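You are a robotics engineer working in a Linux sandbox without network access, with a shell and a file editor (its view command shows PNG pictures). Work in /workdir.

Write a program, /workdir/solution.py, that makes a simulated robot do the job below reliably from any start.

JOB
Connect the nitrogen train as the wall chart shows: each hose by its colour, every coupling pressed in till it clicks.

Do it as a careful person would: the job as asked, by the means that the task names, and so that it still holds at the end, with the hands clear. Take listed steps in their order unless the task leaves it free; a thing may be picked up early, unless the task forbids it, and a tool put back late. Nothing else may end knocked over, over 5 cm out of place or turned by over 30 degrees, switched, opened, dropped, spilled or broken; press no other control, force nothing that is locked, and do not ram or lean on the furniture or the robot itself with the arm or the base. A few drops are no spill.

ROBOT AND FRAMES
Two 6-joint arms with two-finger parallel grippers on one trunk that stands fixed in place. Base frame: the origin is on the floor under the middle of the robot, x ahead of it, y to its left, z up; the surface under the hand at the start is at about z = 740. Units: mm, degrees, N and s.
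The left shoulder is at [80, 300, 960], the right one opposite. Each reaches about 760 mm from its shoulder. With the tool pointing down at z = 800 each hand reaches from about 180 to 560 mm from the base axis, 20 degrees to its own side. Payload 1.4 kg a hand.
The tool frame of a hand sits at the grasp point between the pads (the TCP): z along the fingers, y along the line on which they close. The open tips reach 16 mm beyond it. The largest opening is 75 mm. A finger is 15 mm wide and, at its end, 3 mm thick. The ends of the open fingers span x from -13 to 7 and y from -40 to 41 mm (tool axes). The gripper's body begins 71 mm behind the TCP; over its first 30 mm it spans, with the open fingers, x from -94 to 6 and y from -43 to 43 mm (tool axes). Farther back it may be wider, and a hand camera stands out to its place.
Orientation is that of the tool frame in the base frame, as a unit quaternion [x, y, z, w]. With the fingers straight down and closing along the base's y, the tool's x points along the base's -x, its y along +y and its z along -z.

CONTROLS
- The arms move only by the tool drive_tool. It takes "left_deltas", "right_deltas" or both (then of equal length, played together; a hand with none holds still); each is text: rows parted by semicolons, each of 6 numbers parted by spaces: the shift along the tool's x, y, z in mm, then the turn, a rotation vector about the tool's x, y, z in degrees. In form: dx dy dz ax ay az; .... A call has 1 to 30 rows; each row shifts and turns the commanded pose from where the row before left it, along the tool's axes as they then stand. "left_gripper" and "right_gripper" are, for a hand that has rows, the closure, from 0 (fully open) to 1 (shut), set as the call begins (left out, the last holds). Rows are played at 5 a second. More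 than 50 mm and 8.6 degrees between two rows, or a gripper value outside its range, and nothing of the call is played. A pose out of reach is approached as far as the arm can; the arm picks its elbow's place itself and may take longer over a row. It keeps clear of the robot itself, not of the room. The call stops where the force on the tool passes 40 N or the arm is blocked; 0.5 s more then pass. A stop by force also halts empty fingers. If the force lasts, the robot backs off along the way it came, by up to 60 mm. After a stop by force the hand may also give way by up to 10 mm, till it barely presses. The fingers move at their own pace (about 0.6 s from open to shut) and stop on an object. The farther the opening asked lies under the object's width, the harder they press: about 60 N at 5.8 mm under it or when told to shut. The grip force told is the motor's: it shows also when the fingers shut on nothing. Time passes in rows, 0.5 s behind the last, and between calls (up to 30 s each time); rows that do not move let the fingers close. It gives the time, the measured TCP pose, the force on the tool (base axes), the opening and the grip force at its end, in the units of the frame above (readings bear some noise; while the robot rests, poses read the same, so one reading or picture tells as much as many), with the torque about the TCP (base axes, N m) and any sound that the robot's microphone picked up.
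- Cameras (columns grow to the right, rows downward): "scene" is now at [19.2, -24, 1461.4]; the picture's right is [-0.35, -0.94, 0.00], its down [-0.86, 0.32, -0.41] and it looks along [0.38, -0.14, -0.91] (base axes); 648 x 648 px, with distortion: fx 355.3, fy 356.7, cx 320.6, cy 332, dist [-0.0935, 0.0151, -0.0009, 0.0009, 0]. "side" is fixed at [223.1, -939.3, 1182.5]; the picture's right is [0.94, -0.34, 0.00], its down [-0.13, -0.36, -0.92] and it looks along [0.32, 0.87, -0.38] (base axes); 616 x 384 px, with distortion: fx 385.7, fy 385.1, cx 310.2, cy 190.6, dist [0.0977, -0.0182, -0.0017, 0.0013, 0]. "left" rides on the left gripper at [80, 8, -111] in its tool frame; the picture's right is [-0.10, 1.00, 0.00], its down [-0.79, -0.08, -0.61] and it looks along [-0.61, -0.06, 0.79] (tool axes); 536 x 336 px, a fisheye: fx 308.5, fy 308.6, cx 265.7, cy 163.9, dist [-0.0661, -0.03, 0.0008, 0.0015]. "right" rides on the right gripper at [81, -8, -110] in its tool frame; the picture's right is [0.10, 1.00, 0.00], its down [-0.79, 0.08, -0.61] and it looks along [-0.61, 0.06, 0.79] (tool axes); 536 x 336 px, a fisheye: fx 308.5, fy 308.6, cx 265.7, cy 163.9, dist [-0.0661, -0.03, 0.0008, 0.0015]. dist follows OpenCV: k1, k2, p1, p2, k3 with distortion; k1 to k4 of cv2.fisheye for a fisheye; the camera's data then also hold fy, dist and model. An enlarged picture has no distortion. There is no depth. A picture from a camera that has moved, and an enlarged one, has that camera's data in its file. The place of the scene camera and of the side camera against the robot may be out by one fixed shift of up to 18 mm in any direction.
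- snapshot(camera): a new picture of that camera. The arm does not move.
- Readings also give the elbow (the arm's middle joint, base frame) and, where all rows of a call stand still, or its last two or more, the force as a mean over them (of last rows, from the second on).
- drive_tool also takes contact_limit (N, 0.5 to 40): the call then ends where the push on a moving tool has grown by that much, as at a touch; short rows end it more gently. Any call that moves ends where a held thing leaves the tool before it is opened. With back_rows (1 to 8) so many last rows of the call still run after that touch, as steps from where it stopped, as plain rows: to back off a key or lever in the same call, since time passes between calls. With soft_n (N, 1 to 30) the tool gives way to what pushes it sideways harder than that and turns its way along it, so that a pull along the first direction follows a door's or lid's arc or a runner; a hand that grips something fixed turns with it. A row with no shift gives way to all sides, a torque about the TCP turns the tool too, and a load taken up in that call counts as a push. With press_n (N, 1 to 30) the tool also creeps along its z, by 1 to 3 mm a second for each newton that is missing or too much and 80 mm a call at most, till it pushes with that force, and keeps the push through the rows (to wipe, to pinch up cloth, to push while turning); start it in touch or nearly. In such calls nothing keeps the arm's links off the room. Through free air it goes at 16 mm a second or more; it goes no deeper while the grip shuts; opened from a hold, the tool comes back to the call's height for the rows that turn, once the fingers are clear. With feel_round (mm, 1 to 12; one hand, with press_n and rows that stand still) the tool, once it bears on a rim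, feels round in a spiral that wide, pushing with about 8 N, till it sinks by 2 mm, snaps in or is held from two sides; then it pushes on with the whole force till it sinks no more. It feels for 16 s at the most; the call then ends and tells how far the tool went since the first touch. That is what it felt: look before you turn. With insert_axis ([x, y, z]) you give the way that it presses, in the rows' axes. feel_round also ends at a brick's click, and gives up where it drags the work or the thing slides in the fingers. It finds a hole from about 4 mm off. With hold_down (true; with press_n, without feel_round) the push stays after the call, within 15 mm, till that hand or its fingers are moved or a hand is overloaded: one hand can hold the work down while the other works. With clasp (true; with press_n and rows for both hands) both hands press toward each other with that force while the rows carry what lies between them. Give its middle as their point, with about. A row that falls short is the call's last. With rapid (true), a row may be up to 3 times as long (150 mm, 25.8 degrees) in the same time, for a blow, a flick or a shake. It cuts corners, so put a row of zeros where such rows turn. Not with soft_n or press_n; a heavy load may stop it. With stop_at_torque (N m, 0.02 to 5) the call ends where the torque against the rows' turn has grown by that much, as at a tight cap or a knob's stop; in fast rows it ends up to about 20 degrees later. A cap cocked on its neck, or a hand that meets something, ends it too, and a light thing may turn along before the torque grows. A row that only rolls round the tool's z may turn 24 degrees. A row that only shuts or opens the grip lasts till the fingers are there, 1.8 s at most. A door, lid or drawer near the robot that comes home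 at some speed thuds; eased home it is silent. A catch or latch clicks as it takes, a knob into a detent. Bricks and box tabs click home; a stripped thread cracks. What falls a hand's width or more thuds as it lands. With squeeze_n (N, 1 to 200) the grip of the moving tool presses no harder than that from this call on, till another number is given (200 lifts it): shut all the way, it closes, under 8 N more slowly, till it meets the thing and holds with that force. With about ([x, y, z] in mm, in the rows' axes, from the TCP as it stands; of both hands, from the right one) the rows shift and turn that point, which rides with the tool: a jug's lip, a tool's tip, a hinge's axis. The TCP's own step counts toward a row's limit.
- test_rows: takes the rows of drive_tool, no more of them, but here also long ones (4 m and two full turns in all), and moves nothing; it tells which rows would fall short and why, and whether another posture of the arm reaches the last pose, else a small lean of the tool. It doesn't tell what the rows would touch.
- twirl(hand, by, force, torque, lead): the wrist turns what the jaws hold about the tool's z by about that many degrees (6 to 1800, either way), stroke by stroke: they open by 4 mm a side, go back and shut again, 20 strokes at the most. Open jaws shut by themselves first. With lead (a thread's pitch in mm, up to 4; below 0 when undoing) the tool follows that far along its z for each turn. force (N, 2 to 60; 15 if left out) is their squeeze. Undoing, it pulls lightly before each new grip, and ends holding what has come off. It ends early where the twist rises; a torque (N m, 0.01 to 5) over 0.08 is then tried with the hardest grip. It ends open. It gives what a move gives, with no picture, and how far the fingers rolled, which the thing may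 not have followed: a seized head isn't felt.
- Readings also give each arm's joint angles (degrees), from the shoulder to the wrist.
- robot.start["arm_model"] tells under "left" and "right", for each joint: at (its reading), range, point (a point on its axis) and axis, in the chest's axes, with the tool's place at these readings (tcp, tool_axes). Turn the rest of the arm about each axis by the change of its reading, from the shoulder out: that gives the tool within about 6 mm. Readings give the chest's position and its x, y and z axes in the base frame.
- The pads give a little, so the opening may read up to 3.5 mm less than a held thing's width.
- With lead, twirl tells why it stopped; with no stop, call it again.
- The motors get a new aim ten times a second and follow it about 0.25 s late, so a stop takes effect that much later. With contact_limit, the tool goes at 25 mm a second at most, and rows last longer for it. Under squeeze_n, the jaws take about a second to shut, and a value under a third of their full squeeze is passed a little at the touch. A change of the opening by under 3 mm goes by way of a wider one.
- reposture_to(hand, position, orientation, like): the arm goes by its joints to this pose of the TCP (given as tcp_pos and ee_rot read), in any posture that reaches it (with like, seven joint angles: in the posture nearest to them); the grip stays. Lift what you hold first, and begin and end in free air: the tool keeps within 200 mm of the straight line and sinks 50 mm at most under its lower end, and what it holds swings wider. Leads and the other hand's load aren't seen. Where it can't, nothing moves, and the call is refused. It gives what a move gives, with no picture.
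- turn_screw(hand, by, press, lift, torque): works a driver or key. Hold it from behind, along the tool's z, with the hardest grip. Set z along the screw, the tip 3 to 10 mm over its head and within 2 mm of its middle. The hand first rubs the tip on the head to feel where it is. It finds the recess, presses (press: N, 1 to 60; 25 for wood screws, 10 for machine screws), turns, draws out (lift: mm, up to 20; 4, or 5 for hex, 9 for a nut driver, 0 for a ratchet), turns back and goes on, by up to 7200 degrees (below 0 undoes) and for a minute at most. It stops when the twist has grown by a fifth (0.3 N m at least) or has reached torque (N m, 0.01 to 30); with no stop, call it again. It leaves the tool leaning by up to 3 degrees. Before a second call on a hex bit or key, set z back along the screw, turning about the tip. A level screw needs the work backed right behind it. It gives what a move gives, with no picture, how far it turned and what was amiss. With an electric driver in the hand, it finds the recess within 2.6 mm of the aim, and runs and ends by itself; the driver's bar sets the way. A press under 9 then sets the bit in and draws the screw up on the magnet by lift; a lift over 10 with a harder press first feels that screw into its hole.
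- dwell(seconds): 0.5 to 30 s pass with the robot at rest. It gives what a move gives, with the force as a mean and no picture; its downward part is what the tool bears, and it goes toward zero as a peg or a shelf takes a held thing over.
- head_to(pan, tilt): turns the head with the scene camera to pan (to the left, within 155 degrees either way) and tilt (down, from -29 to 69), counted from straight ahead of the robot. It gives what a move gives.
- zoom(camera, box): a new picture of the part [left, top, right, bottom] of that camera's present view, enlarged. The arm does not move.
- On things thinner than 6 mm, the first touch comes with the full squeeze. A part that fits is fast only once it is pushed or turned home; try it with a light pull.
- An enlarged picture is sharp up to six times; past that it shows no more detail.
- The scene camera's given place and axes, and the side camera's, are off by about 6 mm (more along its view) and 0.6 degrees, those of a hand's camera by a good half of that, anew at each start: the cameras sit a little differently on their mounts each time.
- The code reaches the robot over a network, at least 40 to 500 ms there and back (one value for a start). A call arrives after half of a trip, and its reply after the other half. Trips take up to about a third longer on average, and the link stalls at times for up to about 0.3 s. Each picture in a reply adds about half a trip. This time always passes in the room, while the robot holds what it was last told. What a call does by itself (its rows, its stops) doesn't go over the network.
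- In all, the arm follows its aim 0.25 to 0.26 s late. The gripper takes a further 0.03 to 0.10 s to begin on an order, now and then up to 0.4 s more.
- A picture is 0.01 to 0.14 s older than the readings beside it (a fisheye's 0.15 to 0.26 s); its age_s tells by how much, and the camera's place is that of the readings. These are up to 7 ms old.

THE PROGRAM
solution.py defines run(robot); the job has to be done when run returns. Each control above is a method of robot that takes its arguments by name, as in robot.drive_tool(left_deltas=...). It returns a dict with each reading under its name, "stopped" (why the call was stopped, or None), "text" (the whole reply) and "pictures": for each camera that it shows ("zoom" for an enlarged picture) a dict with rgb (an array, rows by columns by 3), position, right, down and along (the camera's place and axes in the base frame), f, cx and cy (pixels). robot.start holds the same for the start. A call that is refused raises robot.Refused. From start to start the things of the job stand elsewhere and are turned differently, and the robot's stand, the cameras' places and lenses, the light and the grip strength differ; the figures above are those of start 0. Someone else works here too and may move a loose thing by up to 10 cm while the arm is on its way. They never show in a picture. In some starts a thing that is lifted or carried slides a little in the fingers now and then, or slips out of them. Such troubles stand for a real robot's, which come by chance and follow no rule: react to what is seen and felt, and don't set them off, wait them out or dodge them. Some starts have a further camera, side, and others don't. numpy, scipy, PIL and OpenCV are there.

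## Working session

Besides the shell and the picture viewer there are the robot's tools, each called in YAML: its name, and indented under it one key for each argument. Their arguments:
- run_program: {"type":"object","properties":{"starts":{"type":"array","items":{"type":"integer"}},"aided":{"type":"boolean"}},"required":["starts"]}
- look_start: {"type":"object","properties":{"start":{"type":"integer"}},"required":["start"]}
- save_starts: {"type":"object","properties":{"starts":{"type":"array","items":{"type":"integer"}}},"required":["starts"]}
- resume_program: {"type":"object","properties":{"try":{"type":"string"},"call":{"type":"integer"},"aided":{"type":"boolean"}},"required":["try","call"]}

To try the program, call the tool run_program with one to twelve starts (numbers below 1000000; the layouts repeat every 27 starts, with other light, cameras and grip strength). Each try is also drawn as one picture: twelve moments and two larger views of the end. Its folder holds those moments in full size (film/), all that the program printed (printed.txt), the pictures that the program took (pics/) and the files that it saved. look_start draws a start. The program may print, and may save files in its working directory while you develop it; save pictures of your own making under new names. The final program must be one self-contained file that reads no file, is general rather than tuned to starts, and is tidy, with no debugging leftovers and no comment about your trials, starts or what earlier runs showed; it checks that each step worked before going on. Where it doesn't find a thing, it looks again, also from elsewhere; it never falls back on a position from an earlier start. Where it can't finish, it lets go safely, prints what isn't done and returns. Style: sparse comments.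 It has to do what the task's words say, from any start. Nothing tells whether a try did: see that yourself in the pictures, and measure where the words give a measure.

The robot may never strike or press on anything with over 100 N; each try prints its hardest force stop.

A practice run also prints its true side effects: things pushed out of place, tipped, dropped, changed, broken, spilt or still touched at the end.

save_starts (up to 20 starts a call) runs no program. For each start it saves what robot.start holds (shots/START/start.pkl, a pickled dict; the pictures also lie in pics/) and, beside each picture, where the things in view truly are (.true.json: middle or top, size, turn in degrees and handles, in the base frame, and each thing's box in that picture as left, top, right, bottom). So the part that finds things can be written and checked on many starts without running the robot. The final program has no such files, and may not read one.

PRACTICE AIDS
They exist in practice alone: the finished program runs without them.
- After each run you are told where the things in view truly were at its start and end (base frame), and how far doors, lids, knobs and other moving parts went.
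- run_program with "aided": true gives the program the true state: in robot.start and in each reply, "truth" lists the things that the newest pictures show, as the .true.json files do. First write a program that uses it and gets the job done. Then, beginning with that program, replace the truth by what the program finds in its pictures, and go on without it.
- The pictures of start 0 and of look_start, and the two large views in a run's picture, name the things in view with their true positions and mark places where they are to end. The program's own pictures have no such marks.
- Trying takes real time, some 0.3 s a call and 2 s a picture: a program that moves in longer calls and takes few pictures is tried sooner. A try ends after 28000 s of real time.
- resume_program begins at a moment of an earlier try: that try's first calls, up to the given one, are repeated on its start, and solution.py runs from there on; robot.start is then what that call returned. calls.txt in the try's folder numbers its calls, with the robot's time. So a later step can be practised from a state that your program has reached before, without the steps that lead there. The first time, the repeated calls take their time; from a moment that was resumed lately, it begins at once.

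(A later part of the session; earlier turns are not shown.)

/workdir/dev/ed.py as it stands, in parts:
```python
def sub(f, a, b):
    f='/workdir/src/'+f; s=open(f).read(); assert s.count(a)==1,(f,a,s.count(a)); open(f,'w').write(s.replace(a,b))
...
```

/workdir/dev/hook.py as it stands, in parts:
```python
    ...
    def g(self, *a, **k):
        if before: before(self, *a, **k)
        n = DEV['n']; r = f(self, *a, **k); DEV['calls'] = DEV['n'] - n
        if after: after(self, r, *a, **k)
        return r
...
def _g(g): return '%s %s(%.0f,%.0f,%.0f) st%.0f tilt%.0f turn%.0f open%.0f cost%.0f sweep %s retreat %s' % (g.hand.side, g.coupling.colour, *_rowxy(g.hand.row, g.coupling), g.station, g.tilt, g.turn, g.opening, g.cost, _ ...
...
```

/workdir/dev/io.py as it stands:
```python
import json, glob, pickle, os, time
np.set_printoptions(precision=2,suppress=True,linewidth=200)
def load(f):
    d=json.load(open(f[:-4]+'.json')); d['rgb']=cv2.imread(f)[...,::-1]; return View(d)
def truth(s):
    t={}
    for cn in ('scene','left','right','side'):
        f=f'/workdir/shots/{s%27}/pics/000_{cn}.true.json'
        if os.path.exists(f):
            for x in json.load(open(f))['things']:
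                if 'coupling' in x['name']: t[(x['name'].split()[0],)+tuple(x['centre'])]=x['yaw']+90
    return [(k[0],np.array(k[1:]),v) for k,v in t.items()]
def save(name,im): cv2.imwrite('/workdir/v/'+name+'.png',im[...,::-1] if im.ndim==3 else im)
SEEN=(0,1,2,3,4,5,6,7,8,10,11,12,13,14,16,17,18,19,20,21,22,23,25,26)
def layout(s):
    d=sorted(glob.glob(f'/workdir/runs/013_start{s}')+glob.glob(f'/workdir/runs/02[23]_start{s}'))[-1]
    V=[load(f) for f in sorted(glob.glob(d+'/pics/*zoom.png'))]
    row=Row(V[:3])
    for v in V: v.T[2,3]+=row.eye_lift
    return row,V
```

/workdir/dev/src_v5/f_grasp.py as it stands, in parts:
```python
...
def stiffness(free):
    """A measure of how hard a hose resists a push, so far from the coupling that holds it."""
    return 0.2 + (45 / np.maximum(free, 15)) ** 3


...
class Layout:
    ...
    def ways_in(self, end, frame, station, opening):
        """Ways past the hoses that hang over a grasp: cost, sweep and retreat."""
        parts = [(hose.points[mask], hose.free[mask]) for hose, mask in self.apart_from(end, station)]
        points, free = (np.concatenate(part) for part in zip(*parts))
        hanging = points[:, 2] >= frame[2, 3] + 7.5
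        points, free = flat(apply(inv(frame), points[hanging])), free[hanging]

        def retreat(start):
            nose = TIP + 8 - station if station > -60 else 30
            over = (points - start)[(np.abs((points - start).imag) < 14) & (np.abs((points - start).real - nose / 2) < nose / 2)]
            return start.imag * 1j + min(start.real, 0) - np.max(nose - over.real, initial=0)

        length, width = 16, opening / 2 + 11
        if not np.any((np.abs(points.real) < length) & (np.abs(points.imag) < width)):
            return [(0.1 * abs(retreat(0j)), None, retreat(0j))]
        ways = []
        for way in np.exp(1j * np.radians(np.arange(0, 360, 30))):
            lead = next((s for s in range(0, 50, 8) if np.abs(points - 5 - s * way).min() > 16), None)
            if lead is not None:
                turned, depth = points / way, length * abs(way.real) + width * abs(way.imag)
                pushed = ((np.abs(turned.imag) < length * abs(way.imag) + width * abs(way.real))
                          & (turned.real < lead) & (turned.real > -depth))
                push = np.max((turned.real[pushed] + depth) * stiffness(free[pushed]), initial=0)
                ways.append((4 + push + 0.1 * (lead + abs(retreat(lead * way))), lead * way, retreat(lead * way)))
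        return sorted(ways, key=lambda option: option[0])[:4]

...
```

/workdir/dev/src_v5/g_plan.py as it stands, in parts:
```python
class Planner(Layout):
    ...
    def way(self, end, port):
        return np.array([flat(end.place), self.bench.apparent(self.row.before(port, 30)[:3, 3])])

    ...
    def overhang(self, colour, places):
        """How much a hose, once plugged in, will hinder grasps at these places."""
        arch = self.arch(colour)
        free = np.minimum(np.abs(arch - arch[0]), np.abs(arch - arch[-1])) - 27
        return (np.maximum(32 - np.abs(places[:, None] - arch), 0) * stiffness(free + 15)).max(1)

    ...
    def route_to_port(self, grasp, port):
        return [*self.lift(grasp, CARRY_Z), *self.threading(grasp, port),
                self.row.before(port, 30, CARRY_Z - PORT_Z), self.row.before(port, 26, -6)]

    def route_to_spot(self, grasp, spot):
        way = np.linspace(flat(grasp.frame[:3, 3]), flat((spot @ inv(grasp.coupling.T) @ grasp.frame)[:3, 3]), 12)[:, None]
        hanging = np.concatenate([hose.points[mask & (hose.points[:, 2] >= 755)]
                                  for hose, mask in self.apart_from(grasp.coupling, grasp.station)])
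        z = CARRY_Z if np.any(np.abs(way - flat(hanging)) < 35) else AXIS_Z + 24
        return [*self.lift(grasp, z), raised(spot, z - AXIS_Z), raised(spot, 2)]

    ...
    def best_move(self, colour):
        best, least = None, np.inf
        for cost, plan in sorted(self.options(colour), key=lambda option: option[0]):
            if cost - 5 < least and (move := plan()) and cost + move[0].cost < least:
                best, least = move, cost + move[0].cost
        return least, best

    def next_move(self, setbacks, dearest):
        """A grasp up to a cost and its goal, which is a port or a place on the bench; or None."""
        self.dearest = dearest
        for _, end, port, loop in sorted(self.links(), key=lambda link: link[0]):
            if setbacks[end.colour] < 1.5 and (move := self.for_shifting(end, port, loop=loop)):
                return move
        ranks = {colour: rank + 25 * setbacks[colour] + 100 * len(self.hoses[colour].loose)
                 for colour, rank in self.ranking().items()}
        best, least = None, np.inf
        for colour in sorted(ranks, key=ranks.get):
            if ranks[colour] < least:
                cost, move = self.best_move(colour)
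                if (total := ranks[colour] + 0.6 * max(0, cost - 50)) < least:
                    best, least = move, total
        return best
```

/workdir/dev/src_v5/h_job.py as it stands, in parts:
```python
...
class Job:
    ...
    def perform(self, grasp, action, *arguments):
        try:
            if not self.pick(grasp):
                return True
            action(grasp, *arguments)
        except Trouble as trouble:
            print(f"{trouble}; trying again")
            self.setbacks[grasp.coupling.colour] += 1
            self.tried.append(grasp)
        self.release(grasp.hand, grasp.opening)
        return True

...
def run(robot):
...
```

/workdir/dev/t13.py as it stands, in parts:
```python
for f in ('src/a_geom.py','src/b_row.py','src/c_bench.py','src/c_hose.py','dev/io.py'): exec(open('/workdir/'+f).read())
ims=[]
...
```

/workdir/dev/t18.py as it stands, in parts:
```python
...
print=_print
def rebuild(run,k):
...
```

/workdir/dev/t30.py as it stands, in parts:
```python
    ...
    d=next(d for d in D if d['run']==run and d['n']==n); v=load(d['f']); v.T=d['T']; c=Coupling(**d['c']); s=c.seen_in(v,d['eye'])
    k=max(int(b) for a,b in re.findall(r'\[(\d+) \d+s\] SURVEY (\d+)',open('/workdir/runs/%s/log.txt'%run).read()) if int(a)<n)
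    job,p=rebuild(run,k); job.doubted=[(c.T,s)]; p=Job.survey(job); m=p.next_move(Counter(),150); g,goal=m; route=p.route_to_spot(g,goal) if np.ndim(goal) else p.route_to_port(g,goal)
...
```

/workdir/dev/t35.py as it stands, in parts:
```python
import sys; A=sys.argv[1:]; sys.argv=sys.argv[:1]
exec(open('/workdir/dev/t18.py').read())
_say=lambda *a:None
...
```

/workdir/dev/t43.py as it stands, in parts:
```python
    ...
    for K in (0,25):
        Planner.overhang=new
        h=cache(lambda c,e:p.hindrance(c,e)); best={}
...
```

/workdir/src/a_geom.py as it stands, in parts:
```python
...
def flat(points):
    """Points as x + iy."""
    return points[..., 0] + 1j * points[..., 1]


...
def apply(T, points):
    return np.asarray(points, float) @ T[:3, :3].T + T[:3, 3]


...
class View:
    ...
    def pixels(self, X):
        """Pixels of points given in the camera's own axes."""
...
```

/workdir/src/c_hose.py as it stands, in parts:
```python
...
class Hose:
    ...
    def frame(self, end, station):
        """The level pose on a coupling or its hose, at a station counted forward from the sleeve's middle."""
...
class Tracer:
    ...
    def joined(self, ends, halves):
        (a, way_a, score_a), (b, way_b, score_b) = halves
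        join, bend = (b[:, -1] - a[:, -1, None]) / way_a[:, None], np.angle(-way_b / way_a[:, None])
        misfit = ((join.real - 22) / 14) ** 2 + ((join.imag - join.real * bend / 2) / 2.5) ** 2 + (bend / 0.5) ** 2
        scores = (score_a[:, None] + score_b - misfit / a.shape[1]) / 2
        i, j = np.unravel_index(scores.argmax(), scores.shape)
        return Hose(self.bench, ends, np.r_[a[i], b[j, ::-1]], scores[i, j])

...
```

View /workdir/v/s.png

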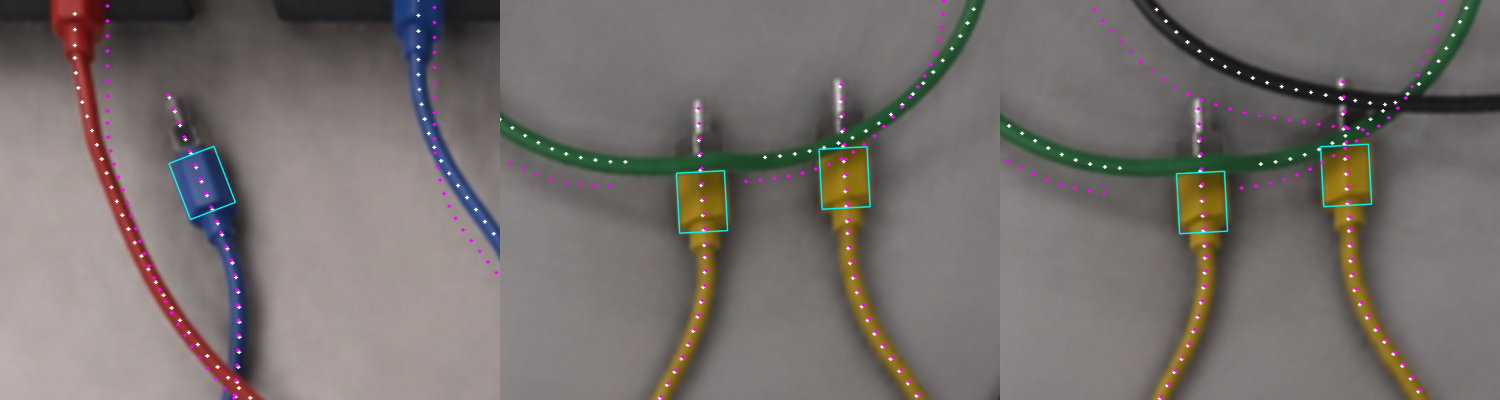

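```bash
cd /workdir && cat > dev/t45.py <<'E'
# re-plan all logged far sweeps offline
import sys; A=sys.argv[1:]; sys.argv=sys.argv[:1]
exec(open('/workdir/dev/t18.py').read())
_say=lambda *a:None
ims=[]
for f in sorted(glob.glob('/workdir/runs/03[6789]_*/log.txt')+glob.glob('/workdir/runs/04[01]_*/log.txt')):
    Ls=open(f).read().split('\n'); run=f.split('/')[3]
    for i,l in enumerate(Ls):
        if m:=re.search(r'SURVEY (\d+)',l): k=int(m[1])
        m=re.search(r'\] (PLUG|LAY) (\w+) (\w+)\((-?\d+),(-?\d+),(-?\d+)\) st(-?\d+) tilt(\d+) turn(-?\d+) open(\d+) cost(-?\d+) sweep (\S+) retreat (\S+)',l)
        if not m or int(m[4])<115 or int(m[7])<-20 or m[12]=='None': continue
        j=i+1; out='ok'
        while j<len(Ls) and 'SURVEY' not in Ls[j]:
            if 'trying again' in Ls[j]: out=Ls[j][:40]
            j+=1
        try: job,p=rebuild(run,k)
        except Exception as e: print(run,k,'--',type(e)); continue
        p.dearest=150
        if m[3] not in p.open: continue
        c,mv=p.best_move(m[3])
        print(run[:3],run[9:],k,m[1],m[3][:3],m[4],m[5],'st',m[7],m[12],out,'=>',mv and (round(c),_g(mv[0])[6:].replace('tilt44 turn0 ',''),'SPOT' if np.ndim(mv[1]) else mv[1]))
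E
python3 - <<'E'
exec(open('/workdir/dev/ed.py').read())
sub('c_hose.py',"np.r_[a[i], b[j, ::-1]], scores[i, j])","np.r_[a[i, :-1], np.linspace(a[i, -1], b[j, -1], 7), b[j, -2::-1]], scores[i, j])")
E
time python3 dev/t45.py 2>&1 | cut -c1-200
```

```text
036 109 12 PLUG blu 135 -217 st -3 (-8,0) ok => (89, 'lue(135,-217,6) st-3 open32 cost9 sweep (-8,0) retreat (-30,0)', 0)
036 161 3 LAY red 129 -28 st -3 (0,0) ok => (38, 'ed(129,-28,-10) st-3 tilt15 turn0 open32 cost2 sweep (0,0) retreat (0,0)', 'SPOT')
036 181 11 PLUG bla 136 -538 st -3 (-14,8) ok => (10, 'black(136,-538,68) st-3 open32 cost10 sweep (-14,8) retreat (-37,8)', 6)
036 181 12 PLUG blu 138 -190 st -6 (24,0) the fingers did not get down beside the  => (122, 'lue(138,-190,-0) st-6 open25 cost43 sweep (24,0) retreat (0,0)', 0)
036 189 10 LAY blu 130 -159 st 12 (-0,0) ok => (58, 'lue(130,-159,-8) st12 tilt30 turn0 open32 cost11 sweep (-0,0) retreat (0,0)', 'SPOT')
037 229 5 PLUG yel 127 -459 st -3 (-8,0) the right arm: stopped in row 1 (right h => (9, 'yellow(127,-459,8) st-3 open32 cost7 sweep (-8,0) retreat (-30,0)', 7)
037 229 14 PLUG yel 133 -482 st -3 (-8,0) ok => (24, 'yellow(133,-482,-8) st1 open32 cost14 sweep (24,0) retreat (0,0)', 7)
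037 229 15 PLUG yel 133 -482 st -3 (-8,0) ok => (23, 'yellow(133,-482,-6) st-3 open32 cost14 sweep (0,32) retreat (-21,32)', 7)
037 242 3 LAY red 129 -27 st -3 (0,0) ok => (38, 'ed(129,-27,-12) st-3 tilt15 turn0 open32 cost1 sweep (0,0) retreat (0,0)', 'SPOT')
037 256 5 PLUG yel 127 -459 st -3 (-8,0) ok => (9, 'yellow(127,-459,8) st-3 open32 cost7 sweep (-8,0) retreat (-29,0)', 7)
037 260 13 PLUG gre 116 -373 st -3 (0,0) ok => (7, 'green(116,-373,6) st-3 open32 cost2 sweep (0,0) retreat (0,0)', 5)
037 261 12 PLUG yel 139 -547 st -3 (24,0) the right arm: stopped in row 3 (right h => (93, 'yellow(139,-547,42) st-3 open32 cost13 sweep (24,0) retreat (0,0)', 4)
037 269 4 LAY red 128 -27 st -3 (0,0) ok => (39, 'ed(128,-27,-12) st-3 tilt15 turn0 open32 cost2 sweep (0,0) retreat (0,0)', 'SPOT')
038 283 5 PLUG yel 127 -459 st -3 (-7,4) ok => (9, 'yellow(127,-459,8) st-3 open32 cost7 sweep (-7,4) retreat (-26,4)', 7)
038_start296 3 -- <class 'EOFError'>
039 379 7 LAY gre 120 -366 st -3 (-0,0) the right arm: stopped in row 1 (right h => (50, 'green(120,-366,-44) st-3 open32 cost2 sweep (-0,0) retreat (0,0)', 'SPOT')
039 379 13 PLUG blu 137 -219 st -6 (0,0) ok => (16, 'lue(137,-219,4) st-6 open32 cost7 sweep (0,0) retreat (-27,0)', 0)
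039 381 10 PLUG blu 135 -165 st -3 (8,0) ok => (15, 'lue(135,-165,-30) st-3 open32 cost8 sweep (8,0) retreat (0,0)', 2)
039 385 6 LAY blu 141 -156 st 12 (-0,0) the fingers did not get down beside the  => (69, 'lue(141,-156,41) st12 tilt30 turn0 open32 cost15 sweep (8,0) retreat (0,0)', 'SPOT')
039 385 10 PLUG bla 131 -568 st -3 (0,0) ok => (19, 'black(131,-568,-19) st-3 tilt44 turn-18 open36 cost9 sweep (0,0) retreat (0,0)', 6)
039 385 12 LAY blu 134 -162 st -3 (16,0) ok => (65, 'lue(134,-162,33) st12 tilt30 turn0 open32 cost9 sweep (0,0) retreat (0,0)', 'SPOT')
040 392 3 LAY yel 142 -481 st -3 (0,-0) the fingers did not get down beside the  => (44, 'yellow(142,-481,-10) st-3 tilt15 turn0 open32 cost7 sweep (8,0) retreat (0,0)', 'SPOT')
040 393 11 PLUG blu 136 -110 st 1 (8,0) the fingers missed the blue coupling; tr => (10, 'lue(136,-110,-92) st-3 open32 cost10 sweep (0,16) retreat (0,16)', 2)
040 397 12 PLUG bla 151 -538 st -6 (0,0) ok => (3, 'black(151,-538,69) st-6 open32 cost3 sweep (0,0) retreat (-29,0)', 6)
040 397 13 PLUG blu 137 -190 st -6 (24,0) the fingers did not get down beside the  => (115, 'lue(137,-190,-1) st-6 open25 cost37 sweep (24,0) retreat (0,0)', 0)
040 412 7 PLUG bla 131 -568 st -3 (0,0) ok => (19, 'black(131,-568,-20) st-3 tilt44 turn-18 open36 cost9 sweep (0,0) retreat (0,0)', 6)
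040 412 9 LAY blu 144 -158 st -3 (16,0) the fingers missed the blue coupling; tr => (69, 'lue(144,-158,40) st-3 tilt15 turn0 open32 cost15 sweep (24,0) retreat (0,0)', 'SPOT')
040 412 10 LAY blu 132 -136 st -3 (0,0) the hose is caught; trying again => (60, 'lue(132,-136,52) st-3 open32 cost10 sweep (8,-14) retreat (0,-14)', 'SPOT')
040 412 11 PLUG blu 134 -137 st 1 (-0,0) the left arm: stopped in row 3 (left han => (60, 'lue(134,-137,54) st-3 open32 cost13 sweep (-0,-24) retreat (-0,-24)', 'SPOT')
040 431 3 LAY red 129 -27 st -3 (0,0) ok => (39, 'ed(129,-27,-8) st-3 tilt15 turn0 open32 cost2 sweep (0,0) retreat (0,0)', 'SPOT')
040 431 23 PLUG gre 115 -436 st -6 (0,8) ok => (8, 'green(115,-436,56) st-3 open32 cost8 sweep (0,8) retreat (0,8)', 5)
041 412 7 PLUG bla 131 -568 st -3 (0,0) ok => (19, 'black(131,-568,-20) st-3 tilt44 turn-18 open36 cost9 sweep (0,0) retreat (0,0)', 6)
041 412 9 LAY blu 144 -158 st -3 (16,0) the left arm: stopped in row 5 (left han => (70, 'lue(144,-158,42) st-3 tilt15 turn0 open32 cost15 sweep (24,0) retreat (0,0)', 'SPOT')
041 439 6 PLUG bla 133 -567 st -3 (0,0) the right arm: stopped in row 4 (right h => (19, 'black(133,-567,-22) st-3 tilt44 turn-18 open36 cost9 sweep (0,0) retreat (0,0)', 6)
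041 445 5 PLUG yel 127 -460 st -6 (0,0) ok => (7, 'yellow(127,-460,8) st-6 open32 cost4 sweep (0,0) retreat (-29,0)', 7)
041 452 16 PLUG bla 115 -579 st -3 (0,0) ok => (-3, 'black(115,-579,-62) st-3 open32 cost-3 sweep (0,0) retreat (0,0)', 9)
041 458 3 LAY red 129 -28 st -3 (0,0) ok => (39, 'ed(129,-28,-8) st-3 tilt15 turn0 open32 cost2 sweep (0,0) retreat (0,0)', 'SPOT')
041 460 7 LAY gre 118 -369 st -3 (-0,0) ok => (50, 'green(118,-369,-44) st-3 open32 cost2 sweep (-0,0) retreat (0,0)', 'SPOT')
041 460 14 PLUG blu 138 -218 st -3 (-7,-4) ok => (89, 'lue(138,-218,4) st-3 open32 cost9 sweep (-7,-4) retreat (-28,-4)', 0)
041 466 6 PLUG bla 132 -568 st -3 (0,0) ok => (19, 'black(132,-568,-21) st-3 tilt44 turn-18 open36 cost9 sweep (0,0) retreat (0,0)', 6)
real	1m0.270s
user	1m2.627s
sys	0m1.709s
```

```bash
cd /workdir && cat > dev/t46.py <<'E'
# close-ups: t46.py RUN:survey:colour ...
import sys; A=sys.argv[1:]; sys.argv=sys.argv[:1]
exec(open('/workdir/dev/t18.py').read())
_say=lambda *a:None
ims=[]
for a in A:
    run,k,c=a.split(':'); job,p=rebuild(run.replace('/','_start'),int(k)); p.dearest=150
    cost,m=p.best_move(c); g,goal=m; route=p.route_to_spot(g,goal) if np.ndim(goal) else p.route_to_port(g,goal)
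    print(a,round(cost),_g(g),'SPOT' if np.ndim(goal) else goal)
    Z=2; im=cv2.resize(p.bench.image,None,fx=Z,fy=Z,interpolation=cv2.INTER_CUBIC); px=lambda P:np.int32(16*(Z*p.bench.pixels(P)+0.5))
    for h in p.hoses.values():
        for q,z in zip(px(flat(h.points)),h.points[:,2]): cv2.circle(im,tuple(map(int,q)),16,(255,0,255) if z>755.5 else (255,255,255),-1,cv2.LINE_AA,4)
    cv2.polylines(im,[px(flat(np.array([g.frame[:3,3]]+[T[:3,3] for T in route])))],False,(0,255,255),1,cv2.LINE_AA,4)
    cv2.circle(im,tuple(map(int,px(flat(g.frame[:3,3][None]))[0])),60,(0,255,255),1,cv2.LINE_AA,4)
    if g.sweep is not None: cv2.polylines(im,[px(flat(apply(g.frame,[[0,0,0],[g.sweep.real,g.sweep.imag,0]])))],False,(255,128,0),2,cv2.LINE_AA,4)
    u=int(Z*p.bench.pixels(flat(g.frame[:3,3][None]))[0,0]); im=np.ascontiguousarray(im[:480,u-270:u+270]); cv2.putText(im,a,(5,470),0,0.8,(255,255,0),2); ims.append(im)
ims+=[ims[0]*0]*(-len(ims)%3); save('s',np.vstack([np.hstack(ims[i:i+3]) for i in range(0,len(ims),3)]))
E
python3 dev/t46.py 036/181:12:blue 041/412:9:blue 037/261:12:yellow 037/229:14:yellow 040/392:3:yellow 039/381:10:blue; python3 dev/t44.py 043_start1002 10 12 | cut -c1-200; python3 dev/t46.py 036/181:12:blue 041/412:9:blue 037/261:12:yellow 037/229:14:yellow 040/392:3:yellow 039/381:10:blue >/dev/null
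```

```text
036/181:12:blue 122 left blue(138,-190,-0) st-6 tilt44 turn0 open25 cost43 sweep (24,0) retreat (0,0) 0
041/412:9:blue 70 left blue(144,-158,42) st-3 tilt15 turn0 open32 cost15 sweep (24,0) retreat (0,0) SPOT
037/261:12:yellow 93 right yellow(139,-547,42) st-3 tilt44 turn0 open32 cost13 sweep (24,0) retreat (0,0) 4
037/229:14:yellow 24 right yellow(133,-482,-8) st1 tilt44 turn0 open32 cost14 sweep (24,0) retreat (0,0) 7
040/392:3:yellow 44 right yellow(142,-481,-10) st-3 tilt15 turn0 open32 cost7 sweep (8,0) retreat (0,0) SPOT
039/381:10:blue 15 left blue(135,-165,-30) st-3 tilt44 turn0 open32 cost8 sweep (8,0) retreat (0,0) 2
survey 10 {'yellow': 67, 'black': 135}
   yellow 84.6 right yellow(153,-481,3) st-3 tilt44 turn0 open32 cost7 sweep (24,0) retreat (0,0) 4
   black -8.3 right black(151,-666,-7) st-3 tilt44 turn0 open32 cost-9 sweep None retreat (0,0) 9
survey 12 {'yellow': 85}
   yellow 131.2 right yellow(154,-481,3) st-3 tilt15 turn0 open32 cost9 sweep (-16,0) retreat (-34,0) SPOT
```

View /workdir/v/s.png

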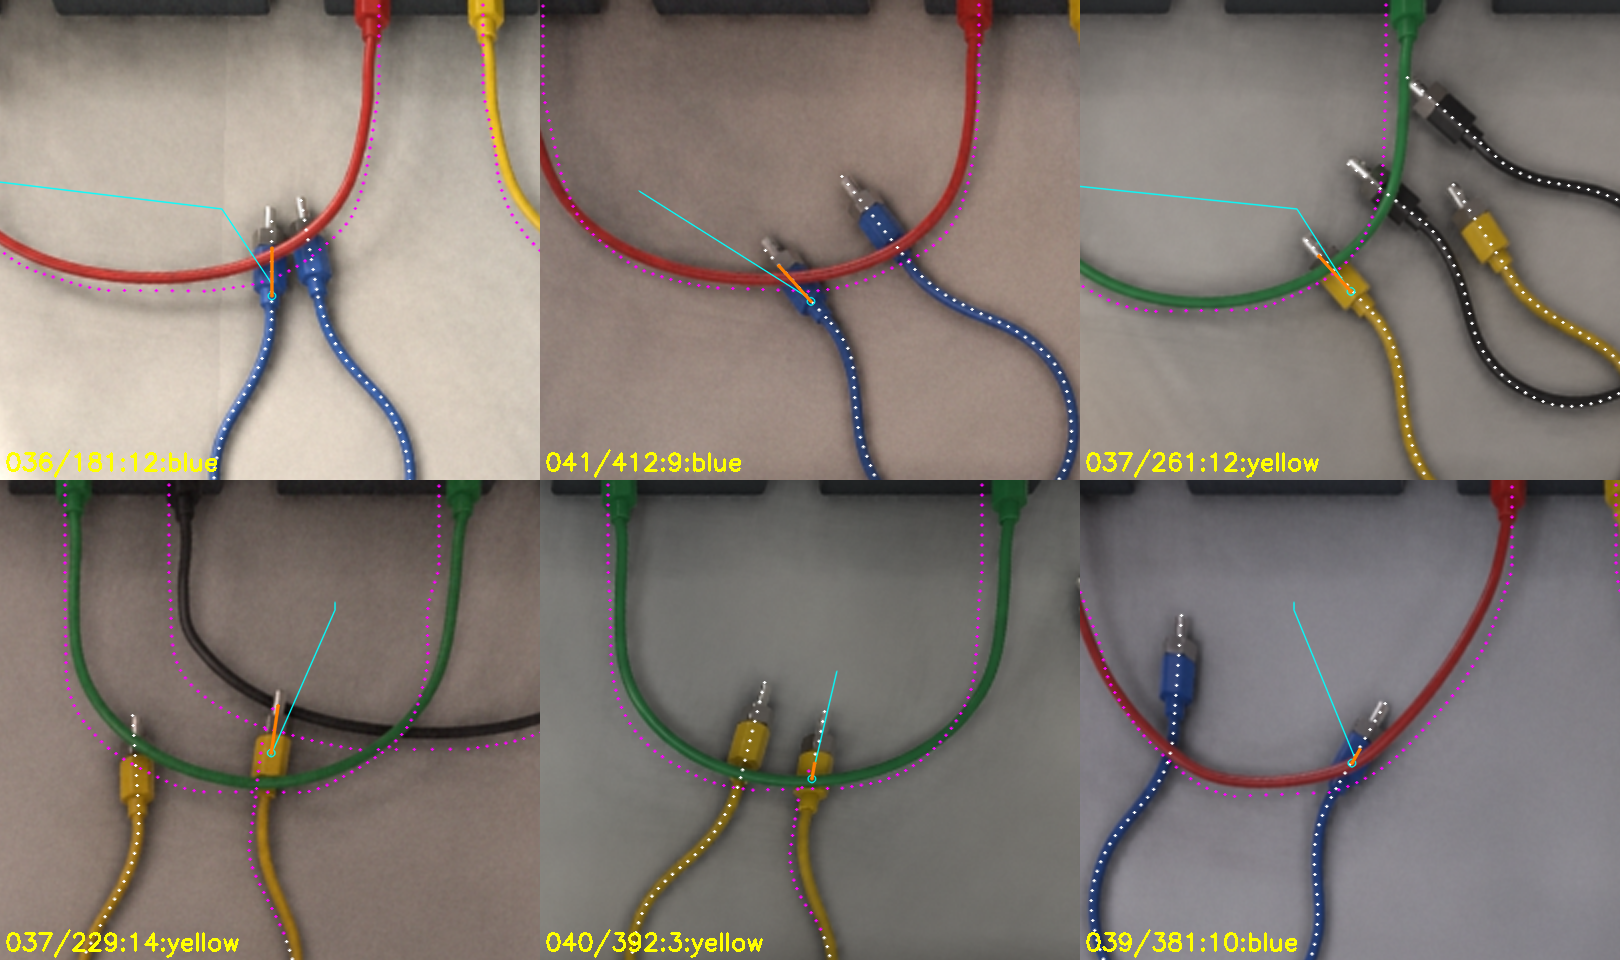

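```bash
cd /workdir && python3 - <<'E'
exec(open('/workdir/dev/ed.py').read())
sub('f_grasp.py',"""                ways.append((4 + push + 0.1 * (lead + abs(retreat(lead * way))), lead * way, retreat(lead * way)))
""","""                # Leaning fingers scoop a hose up from behind, but ride over it from in front.
                riding = 1.5 * min(lead, 24) * max(0, way.real)
                ways.append((4 + push + riding + 0.1 * (lead + abs(retreat(lead * way))), lead * way, retreat(lead * way)))
""")
sub('g_plan.py',"* stiffness(free + 15)).max(1)","* np.maximum(stiffness(free + 15), 0.7)).max(1)")
sub('g_plan.py',"rank + 25 * setbacks[colour] + 100","rank + 25 * max(0, setbacks[colour] - 1.5) + 100")
E
sed -i 's/        Planner.overhang=new/        Planner.overhang=old if K else new/' dev/t43.py; python3 dev/t43.py; python3 dev/t45.py 2>&1 | cut -c1-200 | grep -v "(0,0) ok"
```

```text
0 BRGYK:122 BRKGY:170 BRGKY:173 BYGRK:197 | BRGYK:123 BKGYR:175 BGKYR:178 BYGRK:198
1 BRYGK:131 BRGYK:145 BRYKG:179 BRGKY:231 | BRYGK:131 BRGYK:151 BRYKG:179 BRGKY:237
2 BYGKR:79 BRGYK:116 BRYKG:127 BRGKY:161 | BRYGK:84 BRGYK:116 BRYKG:132 BRGKY:161
3 YGRBK:105 GRBYK:126 YKGRB:153 KYGRB:188 | YGRBK:105 GRBYK:139 YKGRB:153 KYGRB:197
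4 RBYGK:96 RBGYK:132 RBYKG:144 RBGKY:217 | RBYGK:105 RBGYK:140 RBYKG:153 RGKYB:226
5 BYKGR:233 BRKYG:257 BRKGY:260 BRYGK:298 | RBYKG:234 RBKYG:257 RBKGY:260 RBYGK:299
6 RBYGK:97 RBGYK:120 RBYKG:125 RBKGY:233 | RBYGK:97 RBYKG:125 RBGYK:127 RBKGY:246
7 RBGYK:138 YGRBK:213 YKGRB:225 RBKGY:294 | RBGYK:151 YGRBK:226 YKGRB:237 RBKGY:320
8 BRGYK:130 BRYGK:186 BRYKG:212 BRKGY:245 | BRGYK:139 BRYGK:186 BRYKG:212 BRKGY:263
10 RGYKB:119 RBGKY:189 RBKGY:192 RBYGK:227 | RBGYK:133 RGKYB:202 RBKGY:205 RBYGK:227
11 RBYGK:195 RGYKB:205 RBYKG:233 RBKGY:284 | RBYGK:200 RBGYK:222 RBYKG:238 RBKGY:312
12 RBGYK:131 RBYGK:202 RBYKG:220 RBKGY:292 | RBGYK:131 RBYGK:214 RBYKG:228 RBKGY:292
13 RBKYG:248 RBKGY:260 RBYKG:261 RBYGK:272 | RBKYG:255 RBYKG:262 RBKGY:265 RBYGK:272
14 BRGYK:100 BRYGK:116 BRGKY:141 BRKGY:144 | BRGYK:107 BRYGK:116 BRGKY:153 BRKGY:156
16 BRYGK:152 BRGYK:172 BRYKG:200 BRGKY:261 | BRYGK:152 BRGYK:172 BRYKG:200 BRGKY:266
17 BRGYK:254 BRKGY:292 BRGKY:294 BRYGK:324 | BRGYK:255 BRKGY:292 BRGKY:295 BRYGK:330
18 RBGYK:187 RBYGK:262 RBYKG:273 RBKGY:296 | RBGYK:196 RBYGK:271 RBYKG:281 RBKGY:303
19 RBGYK:183 RBYGK:231 RBYKG:243 RBKGY:325 | BRGYK:191 BRYGK:246 BRYKG:251 BRKGY:333
20 BRYGK:259 BRGYK:259 BRYKG:288 BRKGY:337 | BRYGK:259 BRGYK:264 BRYKG:288 BRKGY:346
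21 BRGYK:130 BRYGK:165 BRYKG:209 BRKGY:214 | BRGYK:130 BRYGK:165 BRYKG:209 BRKGY:214
22 BRGYK:235 BRYGK:255 BRYKG:295 BRGKY:386 | BRGYK:235 BRYGK:255 BRYKG:295 BRGKY:386
23 BRGYK:204 BRYGK:224 BRYKG:251 BRKGY:267 | BRGYK:204 BRYGK:224 BRYKG:251 BRKGY:267
25 BRGYK:128 BRYGK:143 BRYKG:171 BRKGY:196 | BRGYK:128 BRYGK:143 BRYKG:171 BRKGY:196
26 BRKYG:243 BRYKG:246 BRKGY:256 BRYGK:283 | BRYKG:247 BRKYG:248 BRKGY:262 BRYGK:283
036 109 12 PLUG blu 135 -217 st -3 (-8,0) ok => (89, 'lue(135,-217,6) st-3 open32 cost9 sweep (-8,0) retreat (-30,0)', 0)
036 181 11 PLUG bla 136 -538 st -3 (-14,8) ok => (10, 'black(136,-538,68) st-3 open32 cost10 sweep (-14,8) retreat (-37,8)', 6)
036 181 12 PLUG blu 138 -190 st -6 (24,0) the fingers did not get down beside the  => (130, 'lue(138,-190,-0) st-26 tilt0 turn0 open22 cost16 sweep None retreat (-42,0)', 'SPOT')
036 189 10 LAY blu 130 -159 st 12 (-0,0) ok => (60, 'lue(130,-159,-8) st12 tilt30 turn0 open32 cost11 sweep (-0,0) retreat (0,0)', 'SPOT')
037 229 5 PLUG yel 127 -459 st -3 (-8,0) the right arm: stopped in row 1 (right h => (9, 'yellow(127,-459,8) st-3 open32 cost7 sweep (-8,0) retreat (-30,0)', 7)
037 229 14 PLUG yel 133 -482 st -3 (-8,0) ok => (27, 'yellow(133,-482,-8) st-3 open32 cost14 sweep (0,32) retreat (-22,32)', 7)
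037 229 15 PLUG yel 133 -482 st -3 (-8,0) ok => (26, 'yellow(133,-482,-6) st-3 open32 cost14 sweep (0,32) retreat (-21,32)', 7)
037 256 5 PLUG yel 127 -459 st -3 (-8,0) ok => (9, 'yellow(127,-459,8) st-3 open32 cost7 sweep (-8,0) retreat (-29,0)', 7)
037 261 12 PLUG yel 139 -547 st -3 (24,0) the right arm: stopped in row 3 (right h => (95, 'yellow(139,-547,42) st-6 tilt44 turn18 open36 cost15 sweep (-8,0) retreat (-29,0)', 4)
038 283 5 PLUG yel 127 -459 st -3 (-7,4) ok => (9, 'yellow(127,-459,8) st-3 open32 cost7 sweep (-7,4) retreat (-26,4)', 7)
038_start296 3 -- <class 'EOFError'>
039 379 7 LAY gre 120 -366 st -3 (-0,0) the right arm: stopped in row 1 (right h => (50, 'green(120,-366,-44) st-3 open32 cost2 sweep (-0,0) retreat (0,0)', 'SPOT')
039 381 10 PLUG blu 135 -165 st -3 (8,0) ok => (20, 'lue(135,-165,-30) st-3 open32 cost10 sweep (0,8) retreat (0,8)', 2)
039 385 6 LAY blu 141 -156 st 12 (-0,0) the fingers did not get down beside the  => (73, 'lue(141,-156,41) st12 tilt30 turn0 open32 cost17 sweep (-0,-8) retreat (-0,-8)', 'SPOT')
039 385 12 LAY blu 134 -162 st -3 (16,0) ok => (67, 'lue(134,-162,33) st12 tilt30 turn0 open32 cost9 sweep (0,0) retreat (0,0)', 'SPOT')
040 392 3 LAY yel 142 -481 st -3 (0,-0) the fingers did not get down beside the  => (55, 'yellow(142,-481,-10) st12 tilt30 turn-20 open36 cost19 sweep (-0,0) retreat (0,0)', 'SPOT')
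040 393 11 PLUG blu 136 -110 st 1 (8,0) the fingers missed the blue coupling; tr => (10, 'lue(136,-110,-92) st-3 open32 cost10 sweep (0,16) retreat (0,16)', 2)
040 397 13 PLUG blu 137 -190 st -6 (24,0) the fingers did not get down beside the  => (130, 'lue(137,-190,-1) st-26 tilt0 turn0 open22 cost16 sweep None retreat (-42,0)', 'SPOT')
040 412 9 LAY blu 144 -158 st -3 (16,0) the fingers missed the blue coupling; tr => (79, 'lue(144,-158,40) st12 tilt15 turn0 open32 cost22 sweep (-0,-16) retreat (-0,-16)', 'SPOT')
040 412 10 LAY blu 132 -136 st -3 (0,0) the hose is caught; trying again => (63, 'lue(132,-136,52) st-3 open32 cost10 sweep (-0,-16) retreat (-0,-16)', 'SPOT')
040 412 11 PLUG blu 134 -137 st 1 (-0,0) the left arm: stopped in row 3 (left han => (62, 'lue(134,-137,54) st-3 open32 cost13 sweep (-0,-24) retreat (-0,-24)', 'SPOT')
040 431 23 PLUG gre 115 -436 st -6 (0,8) ok => (8, 'green(115,-436,56) st-3 open32 cost8 sweep (0,8) retreat (0,8)', 5)
041 412 9 LAY blu 144 -158 st -3 (16,0) the left arm: stopped in row 5 (left han => (77, 'lue(144,-158,42) st12 tilt30 turn0 open32 cost19 sweep (-0,-16) retreat (-0,-16)', 'SPOT')
041 439 6 PLUG bla 133 -567 st -3 (0,0) the right arm: stopped in row 4 (right h => (23, 'black(133,-567,-22) st-3 tilt44 turn-18 open36 cost9 sweep (0,0) retreat (0,0)', 6)
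041 460 7 LAY gre 118 -369 st -3 (-0,0) ok => (50, 'green(118,-369,-44) st-3 open32 cost2 sweep (-0,0) retreat (0,0)', 'SPOT')
041 460 14 PLUG blu 138 -218 st -3 (-7,-4) ok => (89, 'lue(138,-218,4) st-3 open32 cost9 sweep (-7,-4) retreat (-28,-4)', 0)
```

```bash
cd /workdir && python3 - <<'E'
exec(open('/workdir/dev/ed.py').read())
sub('g_plan.py',"* np.maximum(stiffness(free + 15), 0.7)).max(1)","* stiffness(free + 15)).max(1)")
sub('f_grasp.py',"return 0.2 + (45 / np.maximum(free, 15)) ** 3","return 0.2 + (45 / np.clip(free, 15, 60)) ** 3")
E
python3 dev/t45.py 2>&1 | cut -c1-200 | grep -v "ok => .*sweep (-\?0,0)"; python3 dev/t44.py 043_start1002 10 12 | cut -c1-200
```

```text
036 109 12 PLUG blu 135 -217 st -3 (-8,0) ok => (93, 'lue(135,-217,6) st-3 open32 cost13 sweep (-8,0) retreat (-30,0)', 0)
036 181 11 PLUG bla 136 -538 st -3 (-14,8) ok => (15, 'black(136,-538,68) st-6 open32 cost15 sweep (-16,0) retreat (-41,0)', 6)
036 181 12 PLUG blu 138 -190 st -6 (24,0) the fingers did not get down beside the  => (130, 'lue(138,-190,-0) st-26 tilt0 turn0 open22 cost16 sweep None retreat (-42,0)', 'SPOT')
037 229 5 PLUG yel 127 -459 st -3 (-8,0) the right arm: stopped in row 1 (right h => (13, 'yellow(127,-459,8) st-6 open32 cost11 sweep (-8,0) retreat (-30,0)', 7)
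037 229 14 PLUG yel 133 -482 st -3 (-8,0) ok => (36, 'yellow(133,-482,-8) st-3 open32 cost24 sweep (0,32) retreat (-22,32)', 7)
037 229 15 PLUG yel 133 -482 st -3 (-8,0) ok => (35, 'yellow(133,-482,-6) st-3 open32 cost24 sweep (0,32) retreat (-21,32)', 7)
037 256 5 PLUG yel 127 -459 st -3 (-8,0) ok => (13, 'yellow(127,-459,8) st-6 open32 cost10 sweep (-8,0) retreat (-29,0)', 7)
037 261 12 PLUG yel 139 -547 st -3 (24,0) the right arm: stopped in row 3 (right h => (96, 'yellow(139,-547,42) st-6 tilt44 turn18 open36 cost16 sweep (-8,0) retreat (-29,0)', 4)
038 283 5 PLUG yel 127 -459 st -3 (-7,4) ok => (13, 'yellow(127,-459,8) st-6 open32 cost11 sweep (-7,4) retreat (-26,4)', 7)
038_start296 3 -- <class 'EOFError'>
039 379 7 LAY gre 120 -366 st -3 (-0,0) the right arm: stopped in row 1 (right h => (50, 'green(120,-366,-44) st-3 open32 cost2 sweep (-0,0) retreat (0,0)', 'SPOT')
039 381 10 PLUG blu 135 -165 st -3 (8,0) ok => (30, 'lue(135,-165,-30) st1 open32 cost20 sweep (0,8) retreat (0,8)', 2)
039 385 6 LAY blu 141 -156 st 12 (-0,0) the fingers did not get down beside the  => (85, 'lue(141,-156,41) st12 tilt30 turn0 open32 cost29 sweep (-0,-8) retreat (-0,-8)', 'SPOT')
040 392 3 LAY yel 142 -481 st -3 (0,-0) the fingers did not get down beside the  => (55, 'yellow(142,-481,-10) st12 tilt30 turn-20 open36 cost19 sweep (-0,0) retreat (0,0)', 'SPOT')
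040 393 11 PLUG blu 136 -110 st 1 (8,0) the fingers missed the blue coupling; tr => (19, 'lue(136,-110,-92) st-3 open32 cost19 sweep (0,16) retreat (0,16)', 2)
040 397 13 PLUG blu 137 -190 st -6 (24,0) the fingers did not get down beside the  => (130, 'lue(137,-190,-1) st-26 tilt0 turn0 open22 cost16 sweep None retreat (-42,0)', 'SPOT')
040 412 9 LAY blu 144 -158 st -3 (16,0) the fingers missed the blue coupling; tr => (92, 'lue(144,-158,40) st-45 tilt0 turn20 open22 cost35 sweep None retreat (-40,0)', 'SPOT')
040 412 10 LAY blu 132 -136 st -3 (0,0) the hose is caught; trying again => (73, 'lue(132,-136,52) st12 open32 cost22 sweep (-0,-8) retreat (-0,-8)', 'SPOT')
040 412 11 PLUG blu 134 -137 st 1 (-0,0) the left arm: stopped in row 3 (left han => (74, 'lue(134,-137,54) st-3 open32 cost25 sweep (-0,-24) retreat (-0,-24)', 'SPOT')
040 431 23 PLUG gre 115 -436 st -6 (0,8) ok => (11, 'green(115,-436,56) st-3 open32 cost11 sweep (0,8) retreat (0,8)', 5)
041 412 9 LAY blu 144 -158 st -3 (16,0) the left arm: stopped in row 5 (left han => (90, 'lue(144,-158,42) st12 tilt30 turn0 open32 cost33 sweep (-0,-16) retreat (-0,-16)', 'SPOT')
041 439 6 PLUG bla 133 -567 st -3 (0,0) the right arm: stopped in row 4 (right h => (22, 'black(133,-567,-22) st-3 tilt44 turn-18 open36 cost9 sweep (0,0) retreat (0,0)', 6)
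041 460 14 PLUG blu 138 -218 st -3 (-7,-4) ok => (93, 'lue(138,-218,4) st-3 open32 cost13 sweep (-7,-4) retreat (-28,-4)', 0)
survey 10 {'yellow': 77, 'black': 150}
   yellow 109.0 right yellow(146,-528,3) st1 tilt44 turn0 open32 cost32 sweep (-0,-32) retreat (-16,-32) 7
   black -8.3 right black(151,-666,-7) st-3 tilt44 turn0 open32 cost-9 sweep None retreat (0,0) 9
survey 12 {'yellow': 105}
   yellow 141.3 right yellow(145,-529,3) st-26 tilt0 turn0 open22 cost11 sweep None retreat (-36,0) SPOT
```

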